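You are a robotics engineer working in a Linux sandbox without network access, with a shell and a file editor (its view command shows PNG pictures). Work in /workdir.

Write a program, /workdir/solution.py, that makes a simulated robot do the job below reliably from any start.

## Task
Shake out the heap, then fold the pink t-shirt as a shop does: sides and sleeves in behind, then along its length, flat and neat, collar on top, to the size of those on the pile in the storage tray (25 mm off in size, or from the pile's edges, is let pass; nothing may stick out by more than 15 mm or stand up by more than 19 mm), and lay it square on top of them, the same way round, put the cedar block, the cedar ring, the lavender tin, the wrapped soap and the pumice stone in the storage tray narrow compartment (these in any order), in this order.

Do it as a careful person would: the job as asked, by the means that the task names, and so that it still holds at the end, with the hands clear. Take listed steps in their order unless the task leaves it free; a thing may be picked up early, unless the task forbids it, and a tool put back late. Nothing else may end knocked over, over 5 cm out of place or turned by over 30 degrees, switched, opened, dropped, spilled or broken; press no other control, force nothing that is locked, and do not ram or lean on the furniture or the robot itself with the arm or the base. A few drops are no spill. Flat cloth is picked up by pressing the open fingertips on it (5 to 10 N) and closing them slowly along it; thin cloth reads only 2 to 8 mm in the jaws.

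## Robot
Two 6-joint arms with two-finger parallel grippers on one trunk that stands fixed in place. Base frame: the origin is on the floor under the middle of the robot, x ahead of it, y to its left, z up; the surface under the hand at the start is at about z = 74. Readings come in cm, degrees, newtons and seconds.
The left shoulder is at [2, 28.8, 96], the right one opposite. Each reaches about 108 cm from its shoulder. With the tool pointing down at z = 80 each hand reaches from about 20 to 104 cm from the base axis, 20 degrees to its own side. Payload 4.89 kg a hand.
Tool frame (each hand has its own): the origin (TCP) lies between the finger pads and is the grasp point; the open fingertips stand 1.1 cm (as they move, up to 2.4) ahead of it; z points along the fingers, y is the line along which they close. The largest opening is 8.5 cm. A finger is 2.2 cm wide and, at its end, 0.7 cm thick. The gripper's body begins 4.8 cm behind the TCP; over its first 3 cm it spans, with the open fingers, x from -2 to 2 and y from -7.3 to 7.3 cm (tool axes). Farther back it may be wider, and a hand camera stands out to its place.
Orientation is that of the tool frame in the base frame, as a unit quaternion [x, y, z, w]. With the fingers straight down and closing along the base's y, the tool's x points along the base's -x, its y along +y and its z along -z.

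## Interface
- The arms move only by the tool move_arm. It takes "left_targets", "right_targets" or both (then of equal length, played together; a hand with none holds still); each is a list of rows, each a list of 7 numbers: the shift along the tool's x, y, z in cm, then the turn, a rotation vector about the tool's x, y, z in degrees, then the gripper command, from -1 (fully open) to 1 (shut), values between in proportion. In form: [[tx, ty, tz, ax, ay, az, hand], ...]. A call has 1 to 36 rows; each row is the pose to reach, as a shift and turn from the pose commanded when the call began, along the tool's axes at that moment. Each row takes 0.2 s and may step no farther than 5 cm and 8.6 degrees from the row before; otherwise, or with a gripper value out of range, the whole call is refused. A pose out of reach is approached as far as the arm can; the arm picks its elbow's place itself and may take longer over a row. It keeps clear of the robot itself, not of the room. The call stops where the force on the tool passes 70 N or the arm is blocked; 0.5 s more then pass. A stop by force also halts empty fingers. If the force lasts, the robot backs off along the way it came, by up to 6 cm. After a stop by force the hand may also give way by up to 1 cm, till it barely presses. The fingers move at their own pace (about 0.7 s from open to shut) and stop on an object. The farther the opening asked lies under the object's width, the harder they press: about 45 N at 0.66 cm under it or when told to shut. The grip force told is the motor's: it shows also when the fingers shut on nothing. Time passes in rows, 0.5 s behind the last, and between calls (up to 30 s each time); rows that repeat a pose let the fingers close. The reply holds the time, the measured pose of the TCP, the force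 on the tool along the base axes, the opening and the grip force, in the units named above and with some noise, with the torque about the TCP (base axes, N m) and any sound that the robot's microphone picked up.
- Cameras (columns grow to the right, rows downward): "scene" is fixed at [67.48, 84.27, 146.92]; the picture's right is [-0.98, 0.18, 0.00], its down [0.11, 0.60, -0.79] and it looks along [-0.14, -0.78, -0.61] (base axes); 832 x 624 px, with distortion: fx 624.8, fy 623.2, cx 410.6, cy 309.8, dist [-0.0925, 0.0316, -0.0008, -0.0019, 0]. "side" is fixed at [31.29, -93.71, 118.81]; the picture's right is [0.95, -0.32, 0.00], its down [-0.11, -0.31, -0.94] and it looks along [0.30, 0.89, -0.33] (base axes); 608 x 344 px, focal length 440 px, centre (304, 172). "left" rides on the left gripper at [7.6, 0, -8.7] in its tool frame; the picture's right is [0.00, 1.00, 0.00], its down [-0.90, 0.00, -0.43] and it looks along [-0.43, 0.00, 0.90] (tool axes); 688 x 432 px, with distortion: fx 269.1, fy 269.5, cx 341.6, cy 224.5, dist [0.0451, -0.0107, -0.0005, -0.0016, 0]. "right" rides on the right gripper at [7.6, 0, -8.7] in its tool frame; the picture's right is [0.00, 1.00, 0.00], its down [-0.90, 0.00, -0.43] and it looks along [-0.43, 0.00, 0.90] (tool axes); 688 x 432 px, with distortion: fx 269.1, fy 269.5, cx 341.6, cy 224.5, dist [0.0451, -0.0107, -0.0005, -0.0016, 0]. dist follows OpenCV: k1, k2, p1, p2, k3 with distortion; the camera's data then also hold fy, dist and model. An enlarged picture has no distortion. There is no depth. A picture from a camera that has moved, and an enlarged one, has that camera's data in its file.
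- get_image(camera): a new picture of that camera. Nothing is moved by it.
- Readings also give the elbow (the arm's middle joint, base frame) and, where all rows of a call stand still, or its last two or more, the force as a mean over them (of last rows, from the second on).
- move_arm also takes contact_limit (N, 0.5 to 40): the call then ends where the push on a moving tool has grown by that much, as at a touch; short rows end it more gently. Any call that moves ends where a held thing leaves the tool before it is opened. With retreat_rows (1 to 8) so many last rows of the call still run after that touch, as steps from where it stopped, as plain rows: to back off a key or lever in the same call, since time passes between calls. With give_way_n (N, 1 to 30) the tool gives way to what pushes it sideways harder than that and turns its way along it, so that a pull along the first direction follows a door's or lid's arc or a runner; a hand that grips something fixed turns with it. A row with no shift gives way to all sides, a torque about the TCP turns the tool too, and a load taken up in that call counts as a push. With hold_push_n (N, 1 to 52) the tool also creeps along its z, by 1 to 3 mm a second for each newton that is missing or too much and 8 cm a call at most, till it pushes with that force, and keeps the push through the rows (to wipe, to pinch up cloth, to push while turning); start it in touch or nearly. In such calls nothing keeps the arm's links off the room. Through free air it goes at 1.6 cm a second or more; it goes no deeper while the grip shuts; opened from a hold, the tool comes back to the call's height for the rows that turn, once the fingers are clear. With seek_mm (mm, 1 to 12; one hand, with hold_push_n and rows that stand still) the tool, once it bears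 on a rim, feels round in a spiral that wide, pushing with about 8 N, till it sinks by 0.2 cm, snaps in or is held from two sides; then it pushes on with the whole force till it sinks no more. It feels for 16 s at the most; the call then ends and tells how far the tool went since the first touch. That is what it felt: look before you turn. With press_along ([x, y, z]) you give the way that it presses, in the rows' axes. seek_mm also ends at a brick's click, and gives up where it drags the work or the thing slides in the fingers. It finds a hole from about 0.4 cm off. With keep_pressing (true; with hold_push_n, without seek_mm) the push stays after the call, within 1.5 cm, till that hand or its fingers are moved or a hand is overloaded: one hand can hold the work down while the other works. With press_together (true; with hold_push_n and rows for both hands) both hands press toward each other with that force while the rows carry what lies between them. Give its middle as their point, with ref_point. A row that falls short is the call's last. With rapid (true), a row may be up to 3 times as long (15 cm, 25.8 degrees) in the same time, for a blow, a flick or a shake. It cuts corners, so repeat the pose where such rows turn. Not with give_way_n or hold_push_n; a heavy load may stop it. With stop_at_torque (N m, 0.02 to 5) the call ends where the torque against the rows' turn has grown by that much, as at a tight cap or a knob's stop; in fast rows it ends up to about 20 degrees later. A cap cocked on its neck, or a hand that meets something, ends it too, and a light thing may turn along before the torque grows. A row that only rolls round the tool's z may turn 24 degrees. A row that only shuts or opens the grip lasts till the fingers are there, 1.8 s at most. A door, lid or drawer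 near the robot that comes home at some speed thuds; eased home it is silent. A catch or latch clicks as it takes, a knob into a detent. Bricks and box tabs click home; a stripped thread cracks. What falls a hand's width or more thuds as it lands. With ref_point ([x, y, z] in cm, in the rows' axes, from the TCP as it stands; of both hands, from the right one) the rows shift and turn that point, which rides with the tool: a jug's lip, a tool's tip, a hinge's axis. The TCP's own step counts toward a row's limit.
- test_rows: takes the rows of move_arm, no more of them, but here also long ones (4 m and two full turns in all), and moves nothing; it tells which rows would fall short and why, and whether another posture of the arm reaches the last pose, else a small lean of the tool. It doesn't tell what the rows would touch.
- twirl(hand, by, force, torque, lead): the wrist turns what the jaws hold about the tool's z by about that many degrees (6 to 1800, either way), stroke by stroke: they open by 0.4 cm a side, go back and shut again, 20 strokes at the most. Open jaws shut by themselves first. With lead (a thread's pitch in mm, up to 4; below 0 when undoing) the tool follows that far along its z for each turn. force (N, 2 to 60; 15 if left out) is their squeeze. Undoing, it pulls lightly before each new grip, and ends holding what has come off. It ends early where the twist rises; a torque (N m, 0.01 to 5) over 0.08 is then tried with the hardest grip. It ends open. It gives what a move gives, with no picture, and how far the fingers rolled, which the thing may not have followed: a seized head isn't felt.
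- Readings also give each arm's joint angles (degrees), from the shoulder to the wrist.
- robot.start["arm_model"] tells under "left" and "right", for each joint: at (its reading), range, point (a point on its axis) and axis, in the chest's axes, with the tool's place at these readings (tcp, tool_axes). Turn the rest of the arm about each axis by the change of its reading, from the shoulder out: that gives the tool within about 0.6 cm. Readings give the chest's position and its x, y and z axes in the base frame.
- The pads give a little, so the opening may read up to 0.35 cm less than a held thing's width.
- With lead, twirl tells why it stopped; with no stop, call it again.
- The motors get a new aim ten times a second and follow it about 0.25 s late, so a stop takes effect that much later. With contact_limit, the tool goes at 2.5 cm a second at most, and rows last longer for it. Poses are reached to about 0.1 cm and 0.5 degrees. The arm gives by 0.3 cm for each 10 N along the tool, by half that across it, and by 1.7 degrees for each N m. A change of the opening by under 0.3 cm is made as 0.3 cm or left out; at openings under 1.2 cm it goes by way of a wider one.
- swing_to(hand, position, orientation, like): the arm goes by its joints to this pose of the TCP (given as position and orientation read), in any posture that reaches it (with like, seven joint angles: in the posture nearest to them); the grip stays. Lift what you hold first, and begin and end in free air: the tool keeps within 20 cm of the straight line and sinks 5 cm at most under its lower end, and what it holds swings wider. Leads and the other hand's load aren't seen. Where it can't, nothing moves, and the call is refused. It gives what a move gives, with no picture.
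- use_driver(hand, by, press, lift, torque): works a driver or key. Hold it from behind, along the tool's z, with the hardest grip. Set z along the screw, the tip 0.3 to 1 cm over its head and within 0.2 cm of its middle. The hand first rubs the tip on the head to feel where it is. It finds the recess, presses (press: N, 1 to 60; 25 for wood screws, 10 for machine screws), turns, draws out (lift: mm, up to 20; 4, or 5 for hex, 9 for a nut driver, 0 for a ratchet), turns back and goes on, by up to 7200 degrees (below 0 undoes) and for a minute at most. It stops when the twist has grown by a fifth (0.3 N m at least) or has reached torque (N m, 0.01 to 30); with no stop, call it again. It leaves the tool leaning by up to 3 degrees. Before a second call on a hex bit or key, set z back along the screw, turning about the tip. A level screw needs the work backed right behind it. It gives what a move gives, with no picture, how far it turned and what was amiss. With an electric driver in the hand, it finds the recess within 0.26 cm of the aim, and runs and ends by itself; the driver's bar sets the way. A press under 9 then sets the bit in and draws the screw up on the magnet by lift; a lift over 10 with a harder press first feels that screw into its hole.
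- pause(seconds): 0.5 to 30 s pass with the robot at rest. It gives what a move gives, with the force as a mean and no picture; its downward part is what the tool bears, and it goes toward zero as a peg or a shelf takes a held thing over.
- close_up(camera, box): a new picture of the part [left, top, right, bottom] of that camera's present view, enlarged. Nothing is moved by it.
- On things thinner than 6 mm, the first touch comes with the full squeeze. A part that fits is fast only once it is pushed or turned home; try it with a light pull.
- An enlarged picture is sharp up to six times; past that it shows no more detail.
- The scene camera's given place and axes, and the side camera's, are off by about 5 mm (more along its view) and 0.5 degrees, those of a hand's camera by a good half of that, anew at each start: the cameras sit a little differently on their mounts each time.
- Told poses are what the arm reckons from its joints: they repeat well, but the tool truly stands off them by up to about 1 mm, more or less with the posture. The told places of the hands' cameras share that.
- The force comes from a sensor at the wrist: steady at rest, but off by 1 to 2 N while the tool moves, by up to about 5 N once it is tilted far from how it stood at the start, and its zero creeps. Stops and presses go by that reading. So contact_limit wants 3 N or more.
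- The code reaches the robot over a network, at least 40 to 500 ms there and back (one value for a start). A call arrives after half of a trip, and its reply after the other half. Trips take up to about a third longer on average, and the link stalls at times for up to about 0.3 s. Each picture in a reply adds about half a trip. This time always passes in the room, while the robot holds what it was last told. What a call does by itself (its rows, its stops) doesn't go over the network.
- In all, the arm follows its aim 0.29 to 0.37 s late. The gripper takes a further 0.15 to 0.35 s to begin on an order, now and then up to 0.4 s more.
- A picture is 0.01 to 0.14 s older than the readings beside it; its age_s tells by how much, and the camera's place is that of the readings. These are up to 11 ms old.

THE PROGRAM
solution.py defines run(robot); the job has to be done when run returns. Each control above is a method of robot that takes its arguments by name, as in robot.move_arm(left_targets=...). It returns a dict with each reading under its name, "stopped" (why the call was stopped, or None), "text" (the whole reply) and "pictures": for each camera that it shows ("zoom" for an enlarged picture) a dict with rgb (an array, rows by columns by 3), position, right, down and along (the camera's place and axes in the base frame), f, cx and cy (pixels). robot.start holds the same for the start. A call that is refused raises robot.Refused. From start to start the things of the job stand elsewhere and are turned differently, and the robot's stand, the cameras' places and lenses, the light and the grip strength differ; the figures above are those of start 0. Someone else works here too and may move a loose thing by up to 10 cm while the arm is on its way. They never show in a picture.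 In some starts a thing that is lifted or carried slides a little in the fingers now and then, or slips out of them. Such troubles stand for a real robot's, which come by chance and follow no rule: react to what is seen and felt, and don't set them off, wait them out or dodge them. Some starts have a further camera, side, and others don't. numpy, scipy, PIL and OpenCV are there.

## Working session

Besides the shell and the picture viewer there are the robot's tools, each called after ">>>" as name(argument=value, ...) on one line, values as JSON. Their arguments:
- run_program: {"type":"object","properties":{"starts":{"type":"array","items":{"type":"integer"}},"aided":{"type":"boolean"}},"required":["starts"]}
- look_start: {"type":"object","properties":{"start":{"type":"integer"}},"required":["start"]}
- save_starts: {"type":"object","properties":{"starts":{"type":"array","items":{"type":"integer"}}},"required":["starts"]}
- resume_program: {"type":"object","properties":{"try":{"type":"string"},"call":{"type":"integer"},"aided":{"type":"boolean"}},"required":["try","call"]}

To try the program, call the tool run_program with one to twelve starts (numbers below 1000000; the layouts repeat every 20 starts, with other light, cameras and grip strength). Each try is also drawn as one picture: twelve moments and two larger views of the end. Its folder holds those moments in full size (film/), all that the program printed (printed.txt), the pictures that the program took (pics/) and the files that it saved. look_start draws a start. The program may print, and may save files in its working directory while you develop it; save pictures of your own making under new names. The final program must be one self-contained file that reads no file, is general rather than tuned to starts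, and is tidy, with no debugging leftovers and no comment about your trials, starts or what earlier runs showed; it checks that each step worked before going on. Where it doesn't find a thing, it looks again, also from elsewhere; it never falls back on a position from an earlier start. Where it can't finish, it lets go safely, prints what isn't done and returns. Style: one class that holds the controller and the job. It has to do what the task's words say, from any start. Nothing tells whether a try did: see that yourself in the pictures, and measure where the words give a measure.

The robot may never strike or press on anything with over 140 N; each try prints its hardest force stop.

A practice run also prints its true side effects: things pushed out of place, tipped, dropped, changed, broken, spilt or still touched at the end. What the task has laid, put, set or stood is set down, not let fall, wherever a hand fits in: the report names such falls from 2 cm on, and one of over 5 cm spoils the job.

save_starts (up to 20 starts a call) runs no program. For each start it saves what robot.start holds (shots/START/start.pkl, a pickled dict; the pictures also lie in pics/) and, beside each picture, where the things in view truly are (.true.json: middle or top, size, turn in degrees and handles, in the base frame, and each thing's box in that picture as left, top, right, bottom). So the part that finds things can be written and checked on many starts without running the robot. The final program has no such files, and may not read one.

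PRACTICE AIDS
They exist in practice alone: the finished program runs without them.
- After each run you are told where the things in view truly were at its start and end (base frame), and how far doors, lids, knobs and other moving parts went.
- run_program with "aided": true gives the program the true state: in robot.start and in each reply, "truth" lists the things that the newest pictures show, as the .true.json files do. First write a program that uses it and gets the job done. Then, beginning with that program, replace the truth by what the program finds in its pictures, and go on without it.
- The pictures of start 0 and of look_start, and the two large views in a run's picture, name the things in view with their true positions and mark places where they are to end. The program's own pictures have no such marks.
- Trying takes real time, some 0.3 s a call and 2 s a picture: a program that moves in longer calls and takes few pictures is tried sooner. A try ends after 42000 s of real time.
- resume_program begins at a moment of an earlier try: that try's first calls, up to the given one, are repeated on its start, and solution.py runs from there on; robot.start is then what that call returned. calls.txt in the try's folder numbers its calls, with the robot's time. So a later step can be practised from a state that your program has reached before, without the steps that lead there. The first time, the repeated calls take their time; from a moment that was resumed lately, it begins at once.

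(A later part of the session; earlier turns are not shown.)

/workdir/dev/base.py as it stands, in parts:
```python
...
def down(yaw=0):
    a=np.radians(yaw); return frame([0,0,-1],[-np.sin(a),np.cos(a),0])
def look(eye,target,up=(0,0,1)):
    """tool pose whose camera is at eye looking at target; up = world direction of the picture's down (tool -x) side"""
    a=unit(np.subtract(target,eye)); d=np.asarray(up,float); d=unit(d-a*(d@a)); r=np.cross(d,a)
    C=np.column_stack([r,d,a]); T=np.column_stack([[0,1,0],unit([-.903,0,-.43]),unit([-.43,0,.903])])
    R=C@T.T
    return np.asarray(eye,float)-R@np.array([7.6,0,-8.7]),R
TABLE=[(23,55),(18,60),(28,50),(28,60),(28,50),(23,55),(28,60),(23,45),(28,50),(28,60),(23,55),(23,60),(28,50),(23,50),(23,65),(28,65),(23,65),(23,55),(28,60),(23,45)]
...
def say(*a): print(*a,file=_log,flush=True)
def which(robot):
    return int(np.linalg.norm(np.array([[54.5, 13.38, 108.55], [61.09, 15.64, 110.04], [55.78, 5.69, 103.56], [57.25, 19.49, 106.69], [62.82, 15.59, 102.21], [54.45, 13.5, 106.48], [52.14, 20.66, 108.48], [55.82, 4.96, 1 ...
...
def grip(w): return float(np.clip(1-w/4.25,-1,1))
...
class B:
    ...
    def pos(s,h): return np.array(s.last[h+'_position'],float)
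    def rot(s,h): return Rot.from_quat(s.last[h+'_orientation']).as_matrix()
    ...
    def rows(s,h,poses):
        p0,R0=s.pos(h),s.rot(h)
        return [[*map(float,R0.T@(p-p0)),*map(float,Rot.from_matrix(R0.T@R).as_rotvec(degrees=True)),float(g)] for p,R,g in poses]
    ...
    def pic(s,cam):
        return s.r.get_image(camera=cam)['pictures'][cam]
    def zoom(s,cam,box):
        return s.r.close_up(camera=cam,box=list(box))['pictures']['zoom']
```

View /workdir/dev/o.png

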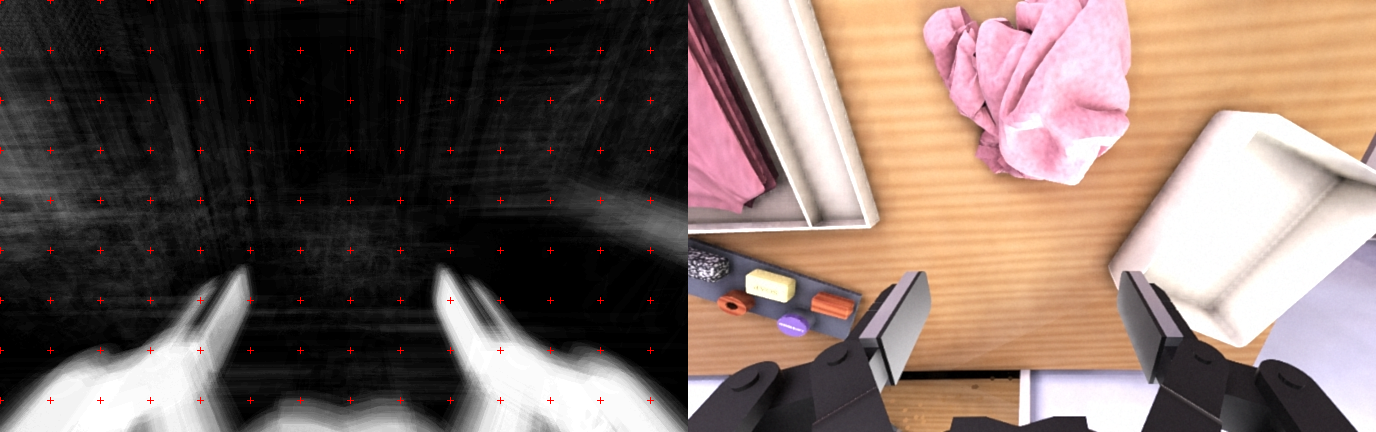

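```bash
cd /workdir; cat > dev/p4.py <<'E'
def above(p,H,yaw,tilt=16):
    a=np.radians(yaw); f=np.array([np.cos(a),np.sin(a),0]); eye=np.array([p[0],p[1],74+H])
    return look(eye,eye+f*np.tan(np.radians(tilt))-[0,0,1],up=f)
def run(robot):
    t0=time.time(); b=B(robot); i=which(robot); x0,y1=TABLE[i]
    T={}
    for t in robot.start['truth']: T.setdefault(t['name'],t)
    def go(tag,**k):
        b.go(k,step=8,turn=15,rapid=True,tag=tag)
        for h,v in k.items(): say('   err',h,(b.pos(h)-v[0]).round(2),np.degrees(Rot.from_matrix(b.rot(h).T@v[1]).magnitude()).round(1))
    go('A',left=([55,30,135],down(-90)),right=([60,-45,135],down(90))); b.pic('left'); b.pic('right')
    pile=np.array(T['folded pink t-shirt']['centre']); heap=np.array(T['pink t-shirt']['centre']); bd=np.array(T['small board']['centre']); tub=np.array(T['clothes tub']['centre'])
    go('B',left=([55,50,130],down(-90)),right=above(pile+[0,2,0],58,90)); b.pic('left'); b.pic('right')
    go('C',left=above(tub,50,-90),right=above(pile+[-7,0,0],46,90)); b.pic('left'); b.pic('right'); b.zoom('right',[190,20,560,260])
    go('D',left=above(heap+[-5,3,0],48,-90),right=above(pile+[7,0,0],46,90)); b.pic('left'); b.pic('right'); b.zoom('right',[120,20,490,260])
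    go('E',left=above(heap+[5,3,0],48,-90),right=above(bd,42,90,10)); b.pic('left'); b.pic('right'); b.zoom('right',[210,60,480,270])
    it=np.array(T['wrapped soap']['centre'])
    p=np.array([x0+9,y1-22,90.])
    go('F',left=(p,down(-90)),right=([it[0],it[1],90],down(0))); b.pic('right')
    if i%2==0:
        b.go({'left':(p-[0,0,12],None,grip(5))})
        for z in(76.4,76.1,75.95,75.8): b.go({'left':([p[0],p[1],z],)},{'left':(None,),'n':2},tag=f'z{z}')
        b.go({'left':([p[0],p[1],76.0],)},{'left':(None,None,grip(1.5)),'n':3},{'left':(None,None,1)},tag='shut')
        b.go({'left':(p,None,-1)})
    else:
        for q in([34,42,77],[31,42,77],[28,42,77],[28,52,77],[24,52,80]):
            b.go({'left':([q[0]+2,q[1],105],down(-90))}) if q[0]==34 else None
            r=robot.test_rows(left_targets=b.rows('left',[(np.array(q,float),down(-90),-1)])); say(q,r['text'][:200])
    print(round(t0%10000),round(time.time()%10000))
E
cat dev/base.py dev/p4.py > solution.py
```

```text
(no output)
```

>>> run_program(starts=[0,1,2,5,12,19], aided=true)

```text
start 0: the program ran to its end; ended at 25 s after 27 calls; force stops 2, the hardest at 70 N; side effects: none; picture: runs/005_start0/film.png
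truly, at the start (base frame, cm): pink t-shirt middle [47.7, 7.8, 78.4], its own corners (two of the hem, then the upper outer ends) [[38.3, 7.0, 74.3], [48.7, 9.6, 74.2], [39.6, -4.8, 75.2], [40.8, 13.7, 74.1]], the middle of its top edge [58.6, 4.6, 74.4], 12% lying open; cedar block middle [74.1, -26.0, 75.9], turned -86.0 degrees; storage tray narrow compartment top [48.5, -23.5, 74.5], turned -93.0 degrees; cedar ring middle [80.9, -41.0, 75.7], turned -94.0 degrees; lavender tin middle [80.9, -31.0, 76.0], turned -94.0 degrees; wrapped soap middle [74.1, -36.0, 75.9], turned -86.0 degrees; pumice stone middle [74.1, -46.0, 76.2], turned -86.0 degrees; folded pink t-shirt middle [47.3, -44.8, 77.4], turned -92.0 degrees; folded pink t-shirt middle [48.2, -44.9, 75.4], turned -94.0 degrees; storage tray middle [47.6, -40.5, 75.5], turned -93.0 degrees; small board middle [77.5, -36.0, 74.4], turned -90.0 degrees; clothes tub middle [58.3, 32.8, 78.5], turned -94.0 degrees; blue scarf middle [66.9, -72.9, 76.7], its own corners [[73.5, -65.9, 74.4], [57.9, -66.7, 74.4], [58.3, -77.6, 74.4], [76.6, -80.4, 74.6]], 28% lying open; shallow tub middle [66.5, -73.1, 76.5], turned -90.0 degrees
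truly, at the end (base frame, cm): pink t-shirt middle [47.7, 7.8, 78.4], its own corners (two of the hem, then the upper outer ends) [[38.3, 7.0, 74.3], [48.7, 9.6, 74.2], [39.6, -4.8, 75.2], [40.8, 13.7, 74.1]], the middle of its top edge [58.6, 4.6, 74.4], 12% lying open; cedar block middle [74.1, -26.0, 75.9], turned -86.0 degrees; storage tray narrow compartment top [48.5, -23.5, 74.5], turned -93.0 degrees; cedar ring middle [80.9, -41.0, 75.7], turned -94.0 degrees; lavender tin middle [80.9, -31.0, 76.0], turned -94.0 degrees; wrapped soap middle [74.1, -36.0, 75.9], turned -86.0 degrees; pumice stone middle [74.1, -46.0, 76.2], turned -86.0 degrees; small board middle [77.5, -36.0, 74.4], turned -90.0 degrees; clothes tub middle [58.3, 32.8, 78.5], turned -94.0 degrees; storage tray middle [47.6, -40.5, 75.5], turned -93.0 degrees; folded pink t-shirt middle [47.3, -44.8, 77.4], turned -92.0 degrees; folded pink t-shirt middle [48.2, -44.9, 75.4], turned -94.0 degrees; blue scarf middle [66.9, -72.9, 76.7], its own corners [[73.5, -65.9, 74.4], [57.9, -66.7, 74.4], [58.3, -77.6, 74.4], [76.6, -80.4, 74.6]], 28% lying open; shallow tub middle [66.5, -73.1, 76.5], turned -90.0 degrees
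6469 6561

start 1: the program ran to its end; ended at 16 s after 26 calls; force stops 0; side effects: none; picture: runs/005_start1/film.png
truly, at the start (base frame, cm): pink t-shirt middle [42.7, 12.7, 78.4], its own corners (two of the hem, then the upper outer ends) [[33.3, 12.0, 74.3], [43.7, 14.6, 74.2], [34.6, 0.2, 75.2], [35.8, 18.7, 74.1]], the middle of its top edge [53.6, 9.6, 74.4], 12% lying open; cedar block middle [77.1, -23.0, 75.9], turned -94.0 degrees; storage tray narrow compartment top [45.6, -16.1, 74.5], turned -96.0 degrees; cedar ring middle [81.8, -38.7, 75.7], turned -102.0 degrees; lavender tin middle [83.1, -28.8, 76.0], turned -102.0 degrees; wrapped soap middle [75.7, -32.9, 75.9], turned -94.0 degrees; pumice stone middle [74.4, -42.8, 76.2], turned -94.0 degrees; folded pink t-shirt middle [43.2, -37.3, 77.4], turned -96.0 degrees; folded pink t-shirt middle [43.9, -37.8, 75.4], turned -97.0 degrees; storage tray middle [43.7, -33.0, 75.5], turned -96.0 degrees; small board middle [79.1, -33.3, 74.4], turned -98.0 degrees; clothes tub middle [61.7, 39.1, 78.5], turned -112.0 degrees
truly, at the end (base frame, cm): pink t-shirt middle [42.7, 12.7, 78.4], its own corners (two of the hem, then the upper outer ends) [[33.3, 12.0, 74.3], [43.7, 14.6, 74.2], [34.6, 0.2, 75.2], [35.8, 18.7, 74.1]], the middle of its top edge [53.6, 9.6, 74.4], 12% lying open; cedar block middle [77.1, -23.0, 75.9], turned -94.0 degrees; storage tray narrow compartment top [45.6, -16.1, 74.5], turned -96.0 degrees; cedar ring middle [81.8, -38.7, 75.7], turned -102.0 degrees; lavender tin middle [83.1, -28.8, 76.0], turned -102.0 degrees; wrapped soap middle [75.7, -32.9, 75.9], turned -94.0 degrees; pumice stone middle [74.4, -42.8, 76.2], turned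 -94.0 degrees; small board middle [79.1, -33.3, 74.4], turned -98.0 degrees; folded pink t-shirt middle [43.2, -37.3, 77.4], turned -96.0 degrees; storage tray middle [43.7, -33.0, 75.5], turned -96.0 degrees; folded pink t-shirt middle [43.9, -37.8, 75.4], turned -97.0 degrees; clothes tub middle [61.7, 39.1, 78.5], turned -112.0 degrees; blue scarf middle [61.9, -67.9, 76.7], its own corners [[68.5, -60.9, 74.4], [52.9, -61.7, 74.4], [53.3, -72.6, 74.4], [71.5, -75.4, 74.6]], 28% lying open; shallow tub middle [61.5, -68.1, 76.5], turned -90.0 degrees
6471 6536

start 2: the program crashed; ended at 3 s after 3 calls; force stops 0; side effects: none; picture: runs/005_start2/film.png
truly, at the start (base frame, cm): pink t-shirt middle [54.3, -1.8, 78.4], its own corners (two of the hem, then the upper outer ends) [[63.7, -1.0, 74.3], [53.3, -3.6, 74.2], [62.4, 10.8, 75.2], [61.2, -7.7, 74.1]], the middle of its top edge [43.4, 1.4, 74.4], 12% lying open; cedar block middle [80.0, -32.5, 75.9], turned -71.0 degrees; storage tray narrow compartment top [52.7, -29.9, 74.5], turned -90.0 degrees; cedar ring middle [90.5, -45.2, 75.7], turned -79.0 degrees; lavender tin middle [87.9, -35.6, 76.0], turned -79.0 degrees; wrapped soap middle [82.6, -42.2, 75.9], turned -71.0 degrees; pumice stone middle [85.2, -51.8, 76.2], turned -71.0 degrees; folded pink t-shirt middle [52.8, -51.2, 77.4], turned -89.0 degrees; storage tray middle [52.9, -46.9, 75.5], turned -90.0 degrees; folded pink t-shirt middle [53.6, -50.9, 75.4], turned -90.0 degrees; small board middle [85.9, -41.3, 74.4], turned -75.0 degrees
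truly, at the end (base frame, cm): pink t-shirt middle [54.3, -1.8, 78.4], its own corners (two of the hem, then the upper outer ends) [[63.7, -1.0, 74.3], [53.3, -3.6, 74.2], [62.4, 10.8, 75.2], [61.2, -7.7, 74.1]], the middle of its top edge [43.4, 1.4, 74.4], 12% lying open; cedar block middle [80.0, -32.5, 75.9], turned -71.0 degrees; storage tray narrow compartment top [52.7, -29.9, 74.5], turned -90.0 degrees; cedar ring middle [90.5, -45.2, 75.7], turned -79.0 degrees; lavender tin middle [87.9, -35.6, 76.0], turned -79.0 degrees; wrapped soap middle [82.6, -42.2, 75.9], turned -71.0 degrees; pumice stone middle [85.2, -51.8, 76.2], turned -71.0 degrees
Traceback (most recent call last):
  File "solution.py", line 105, in run
    pile=np.array(T['folded pink t-shirt']['centre']); heap=np.array(T['pink t-shirt']['centre']); bd=np.array(T['small board']['centre']); tub=np.array(T['clothes tub']['centre'])
                                                                                                                                                         ~^^^^^^^^^^^^^^^
KeyError: 'clothes tub'

start 5: the program ran to its end; ended at 22 s after 26 calls; force stops 0; side effects: none; picture: runs/005_start5/film.png
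truly, at the start (base frame, cm): pink t-shirt middle [49.3, 3.2, 78.4], its own corners (two of the hem, then the upper outer ends) [[58.7, 4.0, 74.3], [48.3, 1.4, 74.2], [57.4, 15.8, 75.2], [56.2, -2.7, 74.1]], the middle of its top edge [38.4, 6.4, 74.4], 12% lying open; cedar block middle [74.1, -26.0, 75.9], turned -86.0 degrees; storage tray narrow compartment top [47.7, -23.0, 74.5], turned -90.0 degrees; cedar ring middle [80.9, -41.0, 75.7], turned -94.0 degrees; lavender tin middle [80.9, -31.0, 76.0], turned -94.0 degrees; wrapped soap middle [74.1, -36.0, 75.9], turned -86.0 degrees; pumice stone middle [74.1, -46.0, 76.2], turned -86.0 degrees; folded pink t-shirt middle [47.8, -44.3, 77.4], turned -89.0 degrees; folded pink t-shirt middle [48.6, -44.0, 75.4], turned -90.0 degrees; clothes tub middle [61.4, 34.1, 78.5], turned -75.0 degrees; storage tray middle [47.8, -40.0, 75.5], turned -90.0 degrees; small board middle [77.5, -36.0, 74.4], turned -90.0 degrees; blue scarf middle [66.9, -72.9, 76.7], its own corners [[73.5, -65.9, 74.4], [57.9, -66.7, 74.4], [58.3, -77.6, 74.4], [76.6, -80.4, 74.6]], 28% lying open
truly, at the end (base frame, cm): pink t-shirt middle [49.3, 3.2, 78.4], its own corners (two of the hem, then the upper outer ends) [[58.7, 4.0, 74.3], [48.3, 1.4, 74.2], [57.4, 15.8, 75.2], [56.2, -2.7, 74.1]], the middle of its top edge [38.4, 6.4, 74.4], 12% lying open; cedar block middle [74.1, -26.0, 75.9], turned -86.0 degrees; storage tray narrow compartment top [47.7, -23.0, 74.5], turned -90.0 degrees; cedar ring middle [80.9, -41.0, 75.7], turned -94.0 degrees; lavender tin middle [80.9, -31.0, 76.0], turned -94.0 degrees; wrapped soap middle [74.1, -36.0, 75.9], turned -86.0 degrees; pumice stone middle [74.1, -46.0, 76.2], turned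 -86.0 degrees; small board middle [77.5, -36.0, 74.4], turned -90.0 degrees; folded pink t-shirt middle [47.8, -44.3, 77.4], turned -89.0 degrees; storage tray middle [47.8, -40.0, 75.5], turned -90.0 degrees; folded pink t-shirt middle [48.6, -44.0, 75.4], turned -90.0 degrees; clothes tub middle [61.4, 34.1, 78.5], turned -75.0 degrees; blue scarf middle [66.9, -72.9, 76.7], its own corners [[73.5, -65.9, 74.4], [57.9, -66.7, 74.4], [58.3, -77.6, 74.4], [76.6, -80.4, 74.6]], 28% lying open; shallow tub middle [66.5, -73.1, 76.5], turned -90.0 degrees
6470 6549

start 12: the program ran to its end; ended at 37 s after 27 calls; force stops 0; side effects: none; picture: runs/005_start12/film.png
truly, at the start (base frame, cm): pink t-shirt middle [52.7, 2.8, 78.4], its own corners (two of the hem, then the upper outer ends) [[43.3, 2.0, 74.3], [53.7, 4.6, 74.2], [44.6, -9.8, 75.2], [45.8, 8.7, 74.1]], the middle of its top edge [63.6, -0.4, 74.4], 12% lying open; cedar block middle [79.1, -31.0, 75.9], turned -86.0 degrees; storage tray narrow compartment top [53.9, -26.6, 74.5], turned -93.0 degrees; cedar ring middle [85.9, -46.0, 75.7], turned -94.0 degrees; lavender tin middle [85.9, -36.0, 76.0], turned -94.0 degrees; wrapped soap middle [79.1, -41.0, 75.9], turned -86.0 degrees; pumice stone middle [79.1, -51.0, 76.2], turned -86.0 degrees; folded pink t-shirt middle [52.8, -47.9, 77.4], turned -92.0 degrees; folded pink t-shirt middle [53.6, -48.0, 75.4], turned -94.0 degrees; storage tray middle [53.1, -43.5, 75.5], turned -93.0 degrees; clothes tub middle [73.4, 27.1, 78.5], turned -87.0 degrees; small board middle [82.5, -41.0, 74.4], turned -90.0 degrees
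truly, at the end (base frame, cm): pink t-shirt middle [52.7, 2.8, 78.4], its own corners (two of the hem, then the upper outer ends) [[43.3, 2.0, 74.3], [53.7, 4.6, 74.2], [44.6, -9.8, 75.2], [45.8, 8.7, 74.1]], the middle of its top edge [63.6, -0.4, 74.4], 12% lying open; cedar block middle [79.1, -31.0, 75.9], turned -86.0 degrees; storage tray narrow compartment top [53.9, -26.6, 74.5], turned -93.0 degrees; cedar ring middle [85.9, -46.0, 75.7], turned -94.0 degrees; lavender tin middle [85.9, -36.0, 76.0], turned -94.0 degrees; wrapped soap middle [79.1, -41.0, 75.9], turned -86.0 degrees; pumice stone middle [79.1, -51.0, 76.2], turned -86.0 degrees; small board middle [82.5, -41.0, 74.4], turned -90.0 degrees; folded pink t-shirt middle [52.8, -47.9, 77.4], turned -92.0 degrees; storage tray middle [53.1, -43.5, 75.5], turned -93.0 degrees; folded pink t-shirt middle [53.6, -48.0, 75.4], turned -94.0 degrees; clothes tub middle [73.4, 27.1, 78.5], turned -87.0 degrees; blue scarf middle [71.9, -77.9, 76.7], its own corners [[78.5, -70.9, 74.4], [62.9, -71.7, 74.4], [63.3, -82.6, 74.4], [81.6, -85.4, 74.6]], 28% lying open; shallow tub middle [71.5, -78.1, 76.5], turned -90.0 degrees
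6467 6585

start 19: the program ran to its end; ended at 22 s after 26 calls; force stops 0; side effects: none; picture: runs/005_start19/film.png
truly, at the start (base frame, cm): pink t-shirt middle [49.3, -6.8, 78.4], its own corners (two of the hem, then the upper outer ends) [[58.7, -6.0, 74.3], [48.3, -8.6, 74.2], [57.4, 5.8, 75.2], [56.2, -12.7, 74.1]], the middle of its top edge [38.4, -3.6, 74.4], 12% lying open; cedar block middle [74.1, -36.0, 75.9], turned -86.0 degrees; storage tray narrow compartment top [46.3, -30.5, 74.5], turned -89.0 degrees; cedar ring middle [80.9, -51.0, 75.7], turned -94.0 degrees; lavender tin middle [80.9, -41.0, 76.0], turned -94.0 degrees; wrapped soap middle [74.1, -46.0, 75.9], turned -86.0 degrees; pumice stone middle [74.1, -56.0, 76.2], turned -86.0 degrees; folded pink t-shirt middle [46.7, -51.8, 77.4], turned -88.0 degrees; storage tray middle [46.7, -47.5, 75.5], turned -89.0 degrees; folded pink t-shirt middle [47.4, -51.4, 75.4], turned -89.0 degrees; clothes tub middle [61.8, 23.3, 78.5], turned -100.0 degrees; small board middle [77.5, -46.0, 74.4], turned -90.0 degrees
truly, at the end (base frame, cm): pink t-shirt middle [49.3, -6.8, 78.4], its own corners (two of the hem, then the upper outer ends) [[58.7, -6.0, 74.3], [48.3, -8.6, 74.2], [57.4, 5.8, 75.2], [56.2, -12.7, 74.1]], the middle of its top edge [38.4, -3.6, 74.4], 12% lying open; cedar block middle [74.1, -36.0, 75.9], turned -86.0 degrees; storage tray narrow compartment top [46.3, -30.5, 74.5], turned -89.0 degrees; cedar ring middle [80.9, -51.0, 75.7], turned -94.0 degrees; lavender tin middle [80.9, -41.0, 76.0], turned -94.0 degrees; wrapped soap middle [74.1, -46.0, 75.9], turned -86.0 degrees; pumice stone middle [74.1, -56.0, 76.2], turned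 -86.0 degrees; small board middle [77.5, -46.0, 74.4], turned -90.0 degrees; folded pink t-shirt middle [46.7, -51.8, 77.4], turned -88.0 degrees; storage tray middle [46.7, -47.5, 75.5], turned -89.0 degrees; folded pink t-shirt middle [47.4, -51.4, 75.4], turned -89.0 degrees; blue scarf middle [66.9, -82.9, 76.7], its own corners [[73.5, -75.9, 74.4], [57.9, -76.7, 74.4], [58.3, -87.6, 74.4], [76.6, -90.4, 74.6]], 28% lying open; shallow tub middle [66.5, -83.1, 76.5], turned -90.0 degrees; clothes tub middle [61.8, 23.3, 78.5], turned -100.0 degrees
6468 6551
```

>>> run_program(starts=[4,9,16,27,33,48], aided=true)

```text
start 4: the program ran to its end; ended at 39 s after 27 calls; force stops 0; side effects: none; picture: runs/006_start4/film.png
truly, at the start (base frame, cm): pink t-shirt middle [52.7, 2.8, 78.4], its own corners (two of the hem, then the upper outer ends) [[43.3, 2.0, 74.3], [53.7, 4.6, 74.2], [44.6, -9.8, 75.2], [45.8, 8.7, 74.1]], the middle of its top edge [63.6, -0.4, 74.4], 12% lying open; cedar block middle [79.1, -31.0, 75.9], turned -86.0 degrees; storage tray narrow compartment top [53.5, -28.9, 74.5], turned -90.0 degrees; cedar ring middle [85.9, -46.0, 75.7], turned -94.0 degrees; lavender tin middle [85.9, -36.0, 76.0], turned -94.0 degrees; wrapped soap middle [79.1, -41.0, 75.9], turned -86.0 degrees; pumice stone middle [79.1, -51.0, 76.2], turned -86.0 degrees; folded pink t-shirt middle [53.3, -50.2, 77.4], turned -90.0 degrees; folded pink t-shirt middle [54.1, -50.0, 75.4], turned -91.0 degrees; storage tray middle [53.4, -45.9, 75.5], turned -90.0 degrees; clothes tub middle [77.5, 32.0, 78.5], turned -100.0 degrees; small board middle [82.5, -41.0, 74.4], turned -90.0 degrees; blue scarf middle [71.9, -77.9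, 76.7], its own corners [[78.5, -70.9, 74.4], [62.9, -71.7, 74.4], [63.3, -82.6, 74.4], [81.6, -85.4, 74.6]], 28% lying open
truly, at the end (base frame, cm): pink t-shirt middle [52.7, 2.8, 78.4], its own corners (two of the hem, then the upper outer ends) [[43.3, 2.0, 74.3], [53.7, 4.6, 74.2], [44.6, -9.8, 75.2], [45.8, 8.7, 74.1]], the middle of its top edge [63.6, -0.4, 74.4], 12% lying open; cedar block middle [79.1, -31.0, 75.9], turned -86.0 degrees; storage tray narrow compartment top [53.5, -28.9, 74.5], turned -90.0 degrees; cedar ring middle [85.9, -46.0, 75.7], turned -94.0 degrees; lavender tin middle [85.9, -36.0, 76.0], turned -94.0 degrees; wrapped soap middle [79.1, -41.0, 75.9], turned -86.0 degrees; pumice stone middle [79.1, -51.0, 76.2], turned -86.0 degrees; small board middle [82.5, -41.0, 74.4], turned -90.0 degrees; storage tray middle [53.4, -45.9, 75.5], turned -90.0 degrees; folded pink t-shirt middle [53.3, -50.2, 77.4], turned -90.0 degrees; folded pink t-shirt middle [54.1, -50.0, 75.4], turned -91.0 degrees; blue scarf middle [71.9, -77.9, 76.7], its own corners [[78.5, -70.9, 74.4], [62.9, -71.7, 74.4], [63.3, -82.6, 74.4], [81.6, -85.4, 74.6]], 28% lying open; shallow tub middle [71.5, -78.1, 76.5], turned -90.0 degrees; clothes tub middle [77.5, 32.0, 78.5], turned -100.0 degrees
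6661 6769

start 9: the program crashed; ended at 3 s after 3 calls; force stops 0; side effects: none; picture: runs/006_start9/film.png
truly, at the start (base frame, cm): pink t-shirt middle [54.3, 8.2, 78.4], its own corners (two of the hem, then the upper outer ends) [[63.7, 9.0, 74.3], [53.3, 6.4, 74.2], [62.4, 20.8, 75.2], [61.2, 2.3, 74.1]], the middle of its top edge [43.4, 11.4, 74.4], 12% lying open; cedar block middle [79.1, -21.0, 75.9], turned -86.0 degrees; storage tray narrow compartment top [52.7, -17.5, 74.5], turned -88.0 degrees; cedar ring middle [85.9, -36.0, 75.7], turned -94.0 degrees; lavender tin middle [85.9, -26.0, 76.0], turned -94.0 degrees; wrapped soap middle [79.1, -31.0, 75.9], turned -86.0 degrees; pumice stone middle [79.1, -41.0, 76.2], turned -86.0 degrees; folded pink t-shirt middle [53.2, -38.8, 77.4], turned -88.0 degrees; folded pink t-shirt middle [53.9, -38.4, 75.4], turned -89.0 degrees; storage tray middle [53.2, -34.5, 75.5], turned -88.0 degrees; small board middle [82.5, -31.0, 74.4], turned -90.0 degrees
truly, at the end (base frame, cm): pink t-shirt middle [54.3, 8.2, 78.4], its own corners (two of the hem, then the upper outer ends) [[63.7, 9.0, 74.3], [53.3, 6.4, 74.2], [62.4, 20.8, 75.2], [61.2, 2.3, 74.1]], the middle of its top edge [43.4, 11.4, 74.4], 12% lying open; cedar block middle [79.1, -21.0, 75.9], turned -86.0 degrees; storage tray narrow compartment top [52.7, -17.5, 74.5], turned -88.0 degrees; cedar ring middle [85.9, -36.0, 75.7], turned -94.0 degrees; lavender tin middle [85.9, -26.0, 76.0], turned -94.0 degrees; wrapped soap middle [79.1, -31.0, 75.9], turned -86.0 degrees; pumice stone middle [79.1, -41.0, 76.2], turned -86.0 degrees
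Traceback (most recent call last):
  File "solution.py", line 105, in run
    pile=np.array(T['folded pink t-shirt']['centre']); heap=np.array(T['pink t-shirt']['centre']); bd=np.array(T['small board']['centre']); tub=np.array(T['clothes tub']['centre'])
                                                                                                                                                         ~^^^^^^^^^^^^^^^
KeyError: 'clothes tub'

start 16: the program ran to its end; ended at 29 s after 27 calls; force stops 0; side effects: none; picture: runs/006_start16/film.png
truly, at the start (base frame, cm): pink t-shirt middle [47.7, 17.8, 78.4], its own corners (two of the hem, then the upper outer ends) [[38.3, 17.0, 74.3], [48.7, 19.6, 74.2], [39.6, 5.2, 75.2], [40.8, 23.7, 74.1]], the middle of its top edge [58.6, 14.6, 74.4], 12% lying open; cedar block middle [74.1, -16.0, 75.9], turned -86.0 degrees; storage tray narrow compartment top [47.0, -14.1, 74.5], turned -88.0 degrees; cedar ring middle [80.9, -31.0, 75.7], turned -94.0 degrees; lavender tin middle [80.9, -21.0, 76.0], turned -94.0 degrees; wrapped soap middle [74.1, -26.0, 75.9], turned -86.0 degrees; pumice stone middle [74.1, -36.0, 76.2], turned -86.0 degrees; folded pink t-shirt middle [47.8, -35.4, 77.4], turned -87.0 degrees; folded pink t-shirt middle [48.5, -34.9, 75.4], turned -88.0 degrees; storage tray middle [47.7, -31.1, 75.5], turned -88.0 degrees; small board middle [77.5, -26.0, 74.4], turned -90.0 degrees; clothes tub middle [65.6, 46.8, 78.5], turned -84.0 degrees; blue scarf middle [66.9, -62.9, 76.7], its own corners [[73.5, -55.9, 74.4], [57.9, -56.7, 74.4], [58.3, -67.6, 74.4], [76.6, -70.4, 74.6]], 28% lying open; shallow tub middle [66.5, -63.1, 76.5], turned -90.0 degrees
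truly, at the end (base frame, cm): pink t-shirt middle [47.7, 17.8, 78.4], its own corners (two of the hem, then the upper outer ends) [[38.3, 17.0, 74.3], [48.7, 19.6, 74.2], [39.6, 5.2, 75.2], [40.8, 23.7, 74.1]], the middle of its top edge [58.6, 14.6, 74.4], 12% lying open; cedar block middle [74.1, -16.0, 75.9], turned -86.0 degrees; storage tray narrow compartment top [47.0, -14.1, 74.5], turned -88.0 degrees; cedar ring middle [80.9, -31.0, 75.7], turned -94.0 degrees; lavender tin middle [80.9, -21.0, 76.0], turned -94.0 degrees; wrapped soap middle [74.1, -26.0, 75.9], turned -86.0 degrees; pumice stone middle [74.1, -36.0, 76.2], turned -86.0 degrees; small board middle [77.5, -26.0, 74.4], turned -90.0 degrees; folded pink t-shirt middle [47.8, -35.4, 77.4], turned -87.0 degrees; storage tray middle [47.7, -31.1, 75.5], turned -88.0 degrees; folded pink t-shirt middle [48.5, -34.9, 75.4], turned -88.0 degrees; clothes tub middle [65.6, 46.8, 78.5], turned -84.0 degrees; blue scarf middle [66.9, -62.9, 76.7], its own corners [[73.5, -55.9, 74.4], [57.9, -56.7, 74.4], [58.3, -67.6, 74.4], [76.6, -70.4, 74.6]], 28% lying open; shallow tub middle [66.5, -63.1, 76.5], turned -90.0 degrees
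6667 6750

start 27: the program ran to its end; ended at 18 s after 26 calls; force stops 0; side effects: none; picture: runs/006_start27/film.png
truly, at the start (base frame, cm): pink t-shirt middle [49.3, -6.8, 78.4], its own corners (two of the hem, then the upper outer ends) [[58.7, -6.0, 74.3], [48.3, -8.6, 74.2], [57.4, 5.7, 75.2], [56.2, -12.7, 74.1]], the middle of its top edge [38.4, -3.6, 74.4], 12% lying open; cedar block middle [78.6, -37.0, 75.9], turned -100.0 degrees; storage tray narrow compartment top [47.8, -33.5, 74.5], turned -92.0 degrees; cedar ring middle [81.7, -53.2, 75.7], turned -108.0 degrees; lavender tin middle [84.1, -43.5, 76.0], turned -108.0 degrees; wrapped soap middle [76.3, -46.7, 75.9], turned -100.0 degrees; pumice stone middle [73.9, -56.5, 76.2], turned -100.0 degrees; folded pink t-shirt middle [47.0, -54.8, 77.4], turned -91.0 degrees; storage tray middle [47.3, -50.5, 75.5], turned -92.0 degrees; folded pink t-shirt middle [47.9, -54.8, 75.4], turned -93.0 degrees; small board middle [79.6, -47.5, 74.4], turned -104.0 degrees; clothes tub middle [59.8, 20.5, 78.5], turned -93.0 degrees
truly, at the end (base frame, cm): pink t-shirt middle [49.3, -6.8, 78.4], its own corners (two of the hem, then the upper outer ends) [[58.7, -6.0, 74.3], [48.3, -8.6, 74.2], [57.4, 5.7, 75.2], [56.2, -12.7, 74.1]], the middle of its top edge [38.4, -3.6, 74.4], 12% lying open; cedar block middle [78.6, -37.0, 75.9], turned -100.0 degrees; storage tray narrow compartment top [47.8, -33.5, 74.5], turned -92.0 degrees; cedar ring middle [81.7, -53.2, 75.7], turned -108.0 degrees; lavender tin middle [84.1, -43.5, 76.0], turned -108.0 degrees; wrapped soap middle [76.3, -46.7, 75.9], turned -100.0 degrees; pumice stone middle [73.9, -56.5,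 76.2], turned -100.0 degrees; small board middle [79.6, -47.5, 74.4], turned -104.0 degrees; storage tray middle [47.3, -50.5, 75.5], turned -92.0 degrees; folded pink t-shirt middle [47.0, -54.8, 77.4], turned -91.0 degrees; folded pink t-shirt middle [47.9, -54.8, 75.4], turned -93.0 degrees; blue scarf middle [66.9, -82.9, 76.7], its own corners [[73.5, -75.9, 74.4], [57.9, -76.7, 74.4], [58.3, -87.6, 74.4], [76.5, -90.4, 74.6]], 28% lying open; shallow tub middle [66.5, -83.1, 76.5], turned -90.0 degrees; clothes tub middle [59.8, 20.5, 78.5], turned -93.0 degrees
6666 6731

start 33: the program ran to its end; ended at 26 s after 27 calls; force stops 0; side effects: none; picture: runs/006_start33/film.png
truly, at the start (base frame, cm): pink t-shirt middle [47.7, 2.8, 78.4], its own corners (two of the hem, then the upper outer ends) [[38.3, 2.0, 74.3], [48.7, 4.6, 74.2], [39.6, -9.8, 75.2], [40.8, 8.7, 74.1]], the middle of its top edge [58.6, -0.4, 74.4], 12% lying open; cedar block middle [74.1, -31.0, 75.9], turned -86.0 degrees; storage tray narrow compartment top [46.1, -27.6, 74.5], turned -86.0 degrees; cedar ring middle [80.9, -46.0, 75.7], turned -94.0 degrees; lavender tin middle [80.9, -36.0, 76.0], turned -94.0 degrees; wrapped soap middle [74.1, -41.0, 75.9], turned -86.0 degrees; pumice stone middle [74.1, -51.0, 76.2], turned -86.0 degrees; folded pink t-shirt middle [47.4, -48.9, 77.4], turned -86.0 degrees; folded pink t-shirt middle [48.0, -48.2, 75.4], turned -87.0 degrees; storage tray middle [47.2, -44.6, 75.5], turned -86.0 degrees; small board middle [77.5, -41.0, 74.4], turned -90.0 degrees; clothes tub middle [72.6, 33.1, 78.5], turned -82.0 degrees
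truly, at the end (base frame, cm): pink t-shirt middle [47.7, 2.8, 78.4], its own corners (two of the hem, then the upper outer ends) [[38.3, 2.0, 74.3], [48.7, 4.6, 74.2], [39.6, -9.8, 75.2], [40.8, 8.7, 74.1]], the middle of its top edge [58.6, -0.4, 74.4], 12% lying open; cedar block middle [74.1, -31.0, 75.9], turned -86.0 degrees; storage tray narrow compartment top [46.1, -27.6, 74.5], turned -86.0 degrees; cedar ring middle [80.9, -46.0, 75.7], turned -94.0 degrees; lavender tin middle [80.9, -36.0, 76.0], turned -94.0 degrees; wrapped soap middle [74.1, -41.0, 75.9], turned -86.0 degrees; pumice stone middle [74.1, -51.0, 76.2], turned -86.0 degrees; small board middle [77.5, -41.0, 74.4], turned -90.0 degrees; folded pink t-shirt middle [47.4, -48.9, 77.4], turned -86.0 degrees; storage tray middle [47.2, -44.6, 75.5], turned -86.0 degrees; folded pink t-shirt middle [48.0, -48.2, 75.4], turned -87.0 degrees; clothes tub middle [72.6, 33.1, 78.5], turned -82.0 degrees; blue scarf middle [66.9, -77.9, 76.7], its own corners [[73.5, -70.9, 74.4], [57.9, -71.7, 74.4], [58.3, -82.6, 74.4], [76.6, -85.4, 74.6]], 28% lying open; shallow tub middle [66.5, -78.1, 76.5], turned -90.0 degrees
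6664 6746

start 48: the program crashed; ended at 2 s after 3 calls; force stops 0; side effects: none; picture: runs/006_start48/film.png
truly, at the start (base frame, cm): pink t-shirt middle [54.3, -1.8, 78.4], its own corners (two of the hem, then the upper outer ends) [[63.7, -1.0, 74.3], [53.3, -3.6, 74.2], [62.4, 10.8, 75.2], [61.2, -7.7, 74.1]], the middle of its top edge [43.4, 1.4, 74.4], 12% lying open; cedar block middle [79.0, -30.9, 75.9], turned -86.0 degrees; storage tray narrow compartment top [53.1, -28.5, 74.5], turned -92.0 degrees; cedar ring middle [85.7, -46.0, 75.7], turned -94.0 degrees; lavender tin middle [85.8, -36.0, 76.0], turned -94.0 degrees; wrapped soap middle [79.0, -40.9, 75.9], turned -86.0 degrees; pumice stone middle [78.9, -50.9, 76.2], turned -86.0 degrees; folded pink t-shirt middle [52.4, -49.8, 77.4], turned -91.0 degrees; storage tray middle [52.6, -45.5, 75.5], turned -92.0 degrees; folded pink t-shirt middle [53.3, -49.8, 75.4], turned -92.0 degrees; clothes tub middle [76.4, 32.2, 78.5], turned -78.0 degrees
truly, at the end (base frame, cm): pink t-shirt middle [54.3, -1.8, 78.4], its own corners (two of the hem, then the upper outer ends) [[63.7, -1.0, 74.3], [53.3, -3.6, 74.2], [62.4, 10.8, 75.2], [61.2, -7.7, 74.1]], the middle of its top edge [43.4, 1.4, 74.4], 12% lying open; cedar block middle [79.0, -30.9, 75.9], turned -86.0 degrees; storage tray narrow compartment top [53.1, -28.5, 74.5], turned -92.0 degrees; cedar ring middle [85.7, -46.0, 75.7], turned -94.0 degrees; lavender tin middle [85.8, -36.0, 76.0], turned -94.0 degrees; wrapped soap middle [79.0, -40.9, 75.9], turned -86.0 degrees; pumice stone middle [78.9, -50.9, 76.2], turned -86.0 degrees
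Traceback (most recent call last):
  File "solution.py", line 105, in run
    pile=np.array(T['folded pink t-shirt']['centre']); heap=np.array(T['pink t-shirt']['centre']); bd=np.array(T['small board']['centre']); tub=np.array(T['clothes tub']['centre'])
                                                                                                               ~^^^^^^^^^^^^^^^
KeyError: 'small board'
```

```bash
cd /workdir; for d in 005_start0 005_start12 005_start1 005_start19; do echo == $d; grep -v '^      T' runs/$d/log.txt | sed -E 's/ +/ /g' | cut -c1-220; done
```

```text
== 005_start0
6s c2.3 A | l 55.0 30.1 135.0 F -0.5 -1.1 -0.5 w8.52 | r 60.0 -44.9 134.9 F 0.1 -0.6 -0.1 w8.52
 err left [0.03 0.1 0.02] 0.2
 err right [-0.02 0.06 -0.06] 0.2
15s c4.2 B | l 55.0 49.9 130.0 F -1.0 0.0 -0.9 w8.52 | r 47.4 -36.8 122.1 F 0.9 -0.8 0.7 w8.52
 err left [-0.01 -0.08 -0.01] 0.4
 err right [ 0.11 -0.02 -0.04] 0.3
23s c6.2 C | l 58.3 26.8 114.1 F -0.5 -0.1 -0.1 w8.52 | r 40.2 -38.7 110.2 F 0.0 -0.3 0.5 w8.52
 err left [ 0. 0.02 -0.11] 0.4
 err right [-0.09 0.03 0.03] 0.2
35s c8.4 D | l 42.6 4.7 112.1 F -0.1 0.2 -0.8 w8.52 | r 54.4 -38.7 110.1 F 0.0 -1.1 0.9 w8.52
 err left [-0.09 -0. -0.07] 0.5
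 err right [ 0.08 0.02 -0.03] 0.3
45s c10.6 E | l 52.8 4.8 112.1 F -0.2 -0.6 -0.7 w8.52 | r 77.5 -31.0 105.5 F 0.5 -0.6 -0.1 w8.52
 err left [ 0.11 0.04 -0.07] 0.4
 err right [-0.04 -0.02 -0.08] 0.1
57s c13.4 F | l 32.1 33.0 89.9 F 0.8 0.0 -0.2 w8.52 | r 74.1 -35.9 90.0 F 0.6 -1.0 0.8 w8.52
 err left [ 0.08 -0.02 -0.14] 0.3
 err right [0.02 0.07 0.02] 0.2
64s c15.0 | l 31.9 33.1 78.0 F -0.2 -0.4 -0.3 w5.04 | r 74.1 -35.9 90.0 F 0.0 -0.7 0.2 w8.52
67s c16.4 z76.4 | l 32.0 33.0 76.5 F 0.2 -0.8 0.0 w5.04 | r 74.1 -35.9 90.0 F -0.1 -0.5 0.1 w8.52
71s c17.8 z76.1 | l 32.1 33.0 76.1 F -0.8 0.0 3.1 w5.04 | r 74.1 -35.9 90.0 F 0.1 -0.5 0.3 w8.52
75s c19.1 z75.95 | l 32.1 33.0 76.1 F 1.7 -0.6 3.1 w5.04 | r 74.1 -35.9 90.0 F 0.1 -0.8 0.2 w8.52
80s c20.5 z75.8 | l 32.1 33.0 76.1 F 1.6 -0.9 2.8 w5.04 | r 74.1 -35.9 90.0 F 0.0 -0.7 0.2 w8.52
87s c23.1 shut stopped in row 5 (left hand): the force on the tool passed its limit at 70 N (the readings are from after the stop); the commanded pose is now the measured one | l 32.0 33.0 76.6 F 3.0 -0.5 3.3 w0.0 | r 74
93s c24.9 stopped in row 1 (left hand): the force on the tool passed its limit at 70 N (the readings are from after the stop); the commanded pose is now the measured one | l 32.0 33.0 76.4 F 1.8 -0.2 2.7 w2.76 | r 74.1 -
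== 005_start12
8s c3.0 A | l 55.0 30.0 135.1 F 0.1 -0.1 -0.2 w8.5 | r 60.0 -45.1 134.9 F 0.0 0.3 0.1 w8.5
 err left [ 0. -0.01 0.05] 0.2
 err right [-0.03 -0.08 -0.14] 0.2
19s c5.8 B | l 55.0 50.0 130.0 F 0.7 0.6 0.1 w8.5 | r 52.8 -39.8 122.3 F 0.4 -0.3 0.1 w8.5
 err left [-0.02 0.05 -0.03] 0.3
 err right [-0.01 -0.01 0.09] 0.1
32s c9.2 C | l 73.5 20.8 114.0 F 0.3 -0.1 -0.2 w8.5 | r 45.8 -42.0 110.1 F -0.2 -0.4 -0.5 w8.5
 err left [ 0.09 -0.19 -0.2 ] 0.6
 err right [-0.03 -0.13 -0.09] 0.3
48s c13.7 D | l 47.6 0.1 112.3 F 0.1 0.5 0.3 w8.5 | r 59.9 -41.6 110.3 F 0.1 -0.7 -0.4 w8.5
 err left [-0.07 0.39 0.09] 0.3
 err right [0.08 0.27 0.12] 0.5
62s c17.9 E | l 57.5 -0.4 112.2 F 0.9 0.3 0.0 w8.5 | r 82.5 -36.1 105.4 F 0.5 -0.2 -0.7 w8.5
 err left [-0.18 -0.12 0.06] 0.3
 err right [-0.05 -0.07 -0.15] 0.3
78s c22.9 F | l 36.9 28.0 89.9 F -0.3 -0.2 0.2 w8.5 | r 79.1 -41.0 90.0 F 0.3 0.4 0.1 w8.5
 err left [-0.09 -0.04 -0.07] 0.5
 err right [-0.01 -0.02 0.04] 0.3
86s c25.1 | l 37.1 28.0 78.0 F 0.0 -0.3 0.9 w5.0 | r 79.1 -41.0 90.1 F 0.2 -0.3 0.5 w8.5
91s c26.7 z76.4 | l 37.0 28.0 76.4 F -0.2 -0.4 0.1 w5.0 | r 79.1 -41.0 90.0 F 0.5 0.1 0.1 w8.5
96s c28.3 z76.1 | l 37.0 28.1 76.1 F 0.0 0.0 0.6 w5.0 | r 79.1 -41.0 90.0 F 0.3 0.0 -0.1 w8.5
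100s c29.9 z75.95 | l 37.0 28.0 76.1 F -0.2 2.6 5.2 w5.04 | r 79.1 -41.0 90.0 F 0.2 0.1 -0.1 w8.5
104s c31.5 z75.8 | l 37.0 28.0 76.1 F 0.9 2.4 11.7 w5.04 | r 79.1 -41.0 90.0 F 0.2 0.0 0.0 w8.5
113s c34.5 shut stopped in row 3 (left hand): the held thing left the tool; the commanded pose is now the measured one | l 37.0 28.0 76.4 F -0.2 0.6 2.0 w2.42 | r 79.1 -41.0 90.0 F 0.4 0.1 0.0 w8.5
118s c36.9 | l 37.0 28.0 89.9 F 0.2 -0.3 -0.2 w8.5 | r 79.1 -41.0 90.0 F 0.4 0.0 -0.2 w8.5
== 005_start1
5s c2.2 A | l 55.0 30.0 134.9 F 0.3 0.3 0.2 w8.52 | r 60.0 -45.0 135.0 F -0.3 0.1 0.0 w8.52
 err left [ 0.02 0.03 -0.07] 0.2
 err right [-0.01 0. -0.04] 0.1
14s c4.0 B | l 54.9 50.0 130.1 F -0.1 0.1 -0.4 w8.52 | r 43.2 -29.3 122.2 F -0.8 -0.5 0.4 w8.52
 err left [-0.1 0.03 0.08] 0.3
 err right [-0.02 -0.03 0.04] 0.4
23s c6.1 C | l 61.7 33.1 114.1 F 0.1 -0.7 0.1 w8.52 | r 36.1 -31.2 110.2 F 0.6 -1.0 0.4 w8.52
 err left [-0.04 0.07 -0.11] 0.7
 err right [-0.08 0.04 0.07] 0.3
33s c8.3 D | l 37.7 9.6 112.2 F 0.3 0.5 -0.3 w8.52 | r 50.2 -31.3 110.1 F -0.4 -0.5 0.4 w8.52
 err left [ 0.03 -0.03 0.06] 0.3
 err right [ 0. -0.04 -0.1 ] 0.3
43s c10.6 E | l 47.7 9.7 112.1 F -0.5 0.0 0.2 w8.52 | r 79.1 -28.4 105.5 F -0.8 -0.7 0.5 w8.52
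 err left [ 0.02 0.02 -0.07] 0.3
 err right [-0.01 -0.07 -0.1 ] 0.3
56s c13.2 F | l 26.9 37.7 89.9 F 0.1 0.6 0.1 w8.52 | r 75.8 -32.9 90.1 F 0.2 -0.4 0.8 w8.52
 err left [-0.13 -0.26 -0.06] 0.1
 err right [ 0.06 -0.01 0.08] 0.2
63s c15.1 | l 36.0 42.1 105.1 F 0.0 0.6 -0.2 w8.52 | r 75.7 -32.9 90.1 F 0.4 -0.6 1.0 w8.52
[34, 42, 77] every row is in reach
[31, 42, 77] left hand would fall short: row 1 (row 1: the arm would meet the robot's body; short by 4.3 cm and 0.0 degrees; no clear posture reaches the last pose from here; it does with the tool turned by [0.0, 
[28, 42, 77] left hand would fall short: row 1 (row 1: the arm would meet the robot's body; short by 6.9 cm and 0.0 degrees; another posture of the arm reaches the last pose)
[28, 52, 77] left hand would fall short: row 1 (row 1: the arm would meet the robot's body; short by 6.1 cm and 0.0 degrees; another posture of the arm reaches the last pose)
[24, 52, 80] left hand would fall short: row 1 (row 1: the arm would meet the robot's body; short by 6.5 cm and 0.0 degrees; another posture of the arm reaches the last pose)
== 005_start19
6s c2.0 A | l 55.0 30.1 135.0 F 0.8 0.9 -0.7 w8.51 | r 60.0 -45.0 135.0 F 0.1 0.2 -0.7 w8.51
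 err left [-0.03 0.08 -0.03] 0.3
 err right [-0.04 -0.02 -0.02] 0.2
17s c4.7 B | l 55.1 49.9 130.0 F 0.0 0.0 0.0 w8.51 | r 46.8 -43.9 122.2 F -0.2 -0.4 -0.9 w8.51
 err left [ 0.07 -0.06 0.03] 0.3
 err right [ 0.09 -0.13 0.04] 0.3
31s c7.9 C | l 61.6 17.2 114.2 F -0.1 -0.3 0.0 w8.51 | r 39.7 -45.7 110.1 F 0.3 -1.1 -0.7 w8.51
 err left [-0.15 0.02 0.04] 0.6
 err right [-0.01 0. -0.05] 0.1
44s c11.3 D | l 44.5 -9.9 112.3 F 0.6 -0.2 -0.5 w8.51 | r 53.7 -45.7 110.3 F 0.2 -0.4 -0.9 w8.51
 err left [ 0.16 -0.05 0.16] 0.3
 err right [-0.04 0.07 0.09] 0.2
59s c14.5 E | l 54.1 -9.9 112.1 F 0.8 0.5 0.0 w8.51 | r 77.5 -41.1 105.6 F 0.1 -1.0 -1.5 w8.51
 err left [-0.18 -0.08 -0.03] 0.2
 err right [-0.02 -0.07 0.04] 0.3
72s c18.3 F | l 32.0 22.9 90.0 F 0.1 0.5 -0.2 w8.51 | r 74.1 -46.1 90.0 F 0.1 -0.1 -0.4 w8.51
 err left [ 0.05 -0.06 0. ] 0.2
 err right [ 0.04 -0.11 -0.05] 0.4
79s c20.6 | l 36.0 42.1 104.9 F 0.4 0.2 -0.9 w8.51 | r 74.1 -46.1 90.0 F 0.3 0.1 -0.2 w8.51
[34, 42, 77] every row is in reach
[31, 42, 77] left hand would fall short: row 1 (row 1: the arm would meet the robot's body; short by 4.3 cm and 0.0 degrees; no clear posture reaches the last pose from here; it does with the tool turned by [0.0, 
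[28, 42, 77] left hand would fall short: row 1 (row 1: the arm would meet the robot's body; short by 6.8 cm and 0.0 degrees; another posture of the arm reaches the last pose)
[28, 52, 77] left hand would fall short: row 1 (row 1: the arm would meet the robot's body; short by 6.0 cm and 0.0 degrees; another posture of the arm reaches the last pose)
[24, 52, 80] left hand would fall short: row 1 (row 1: the arm would meet the robot's body; short by 6.3 cm and 0.0 degrees; another posture of the arm reaches the last pose)
```

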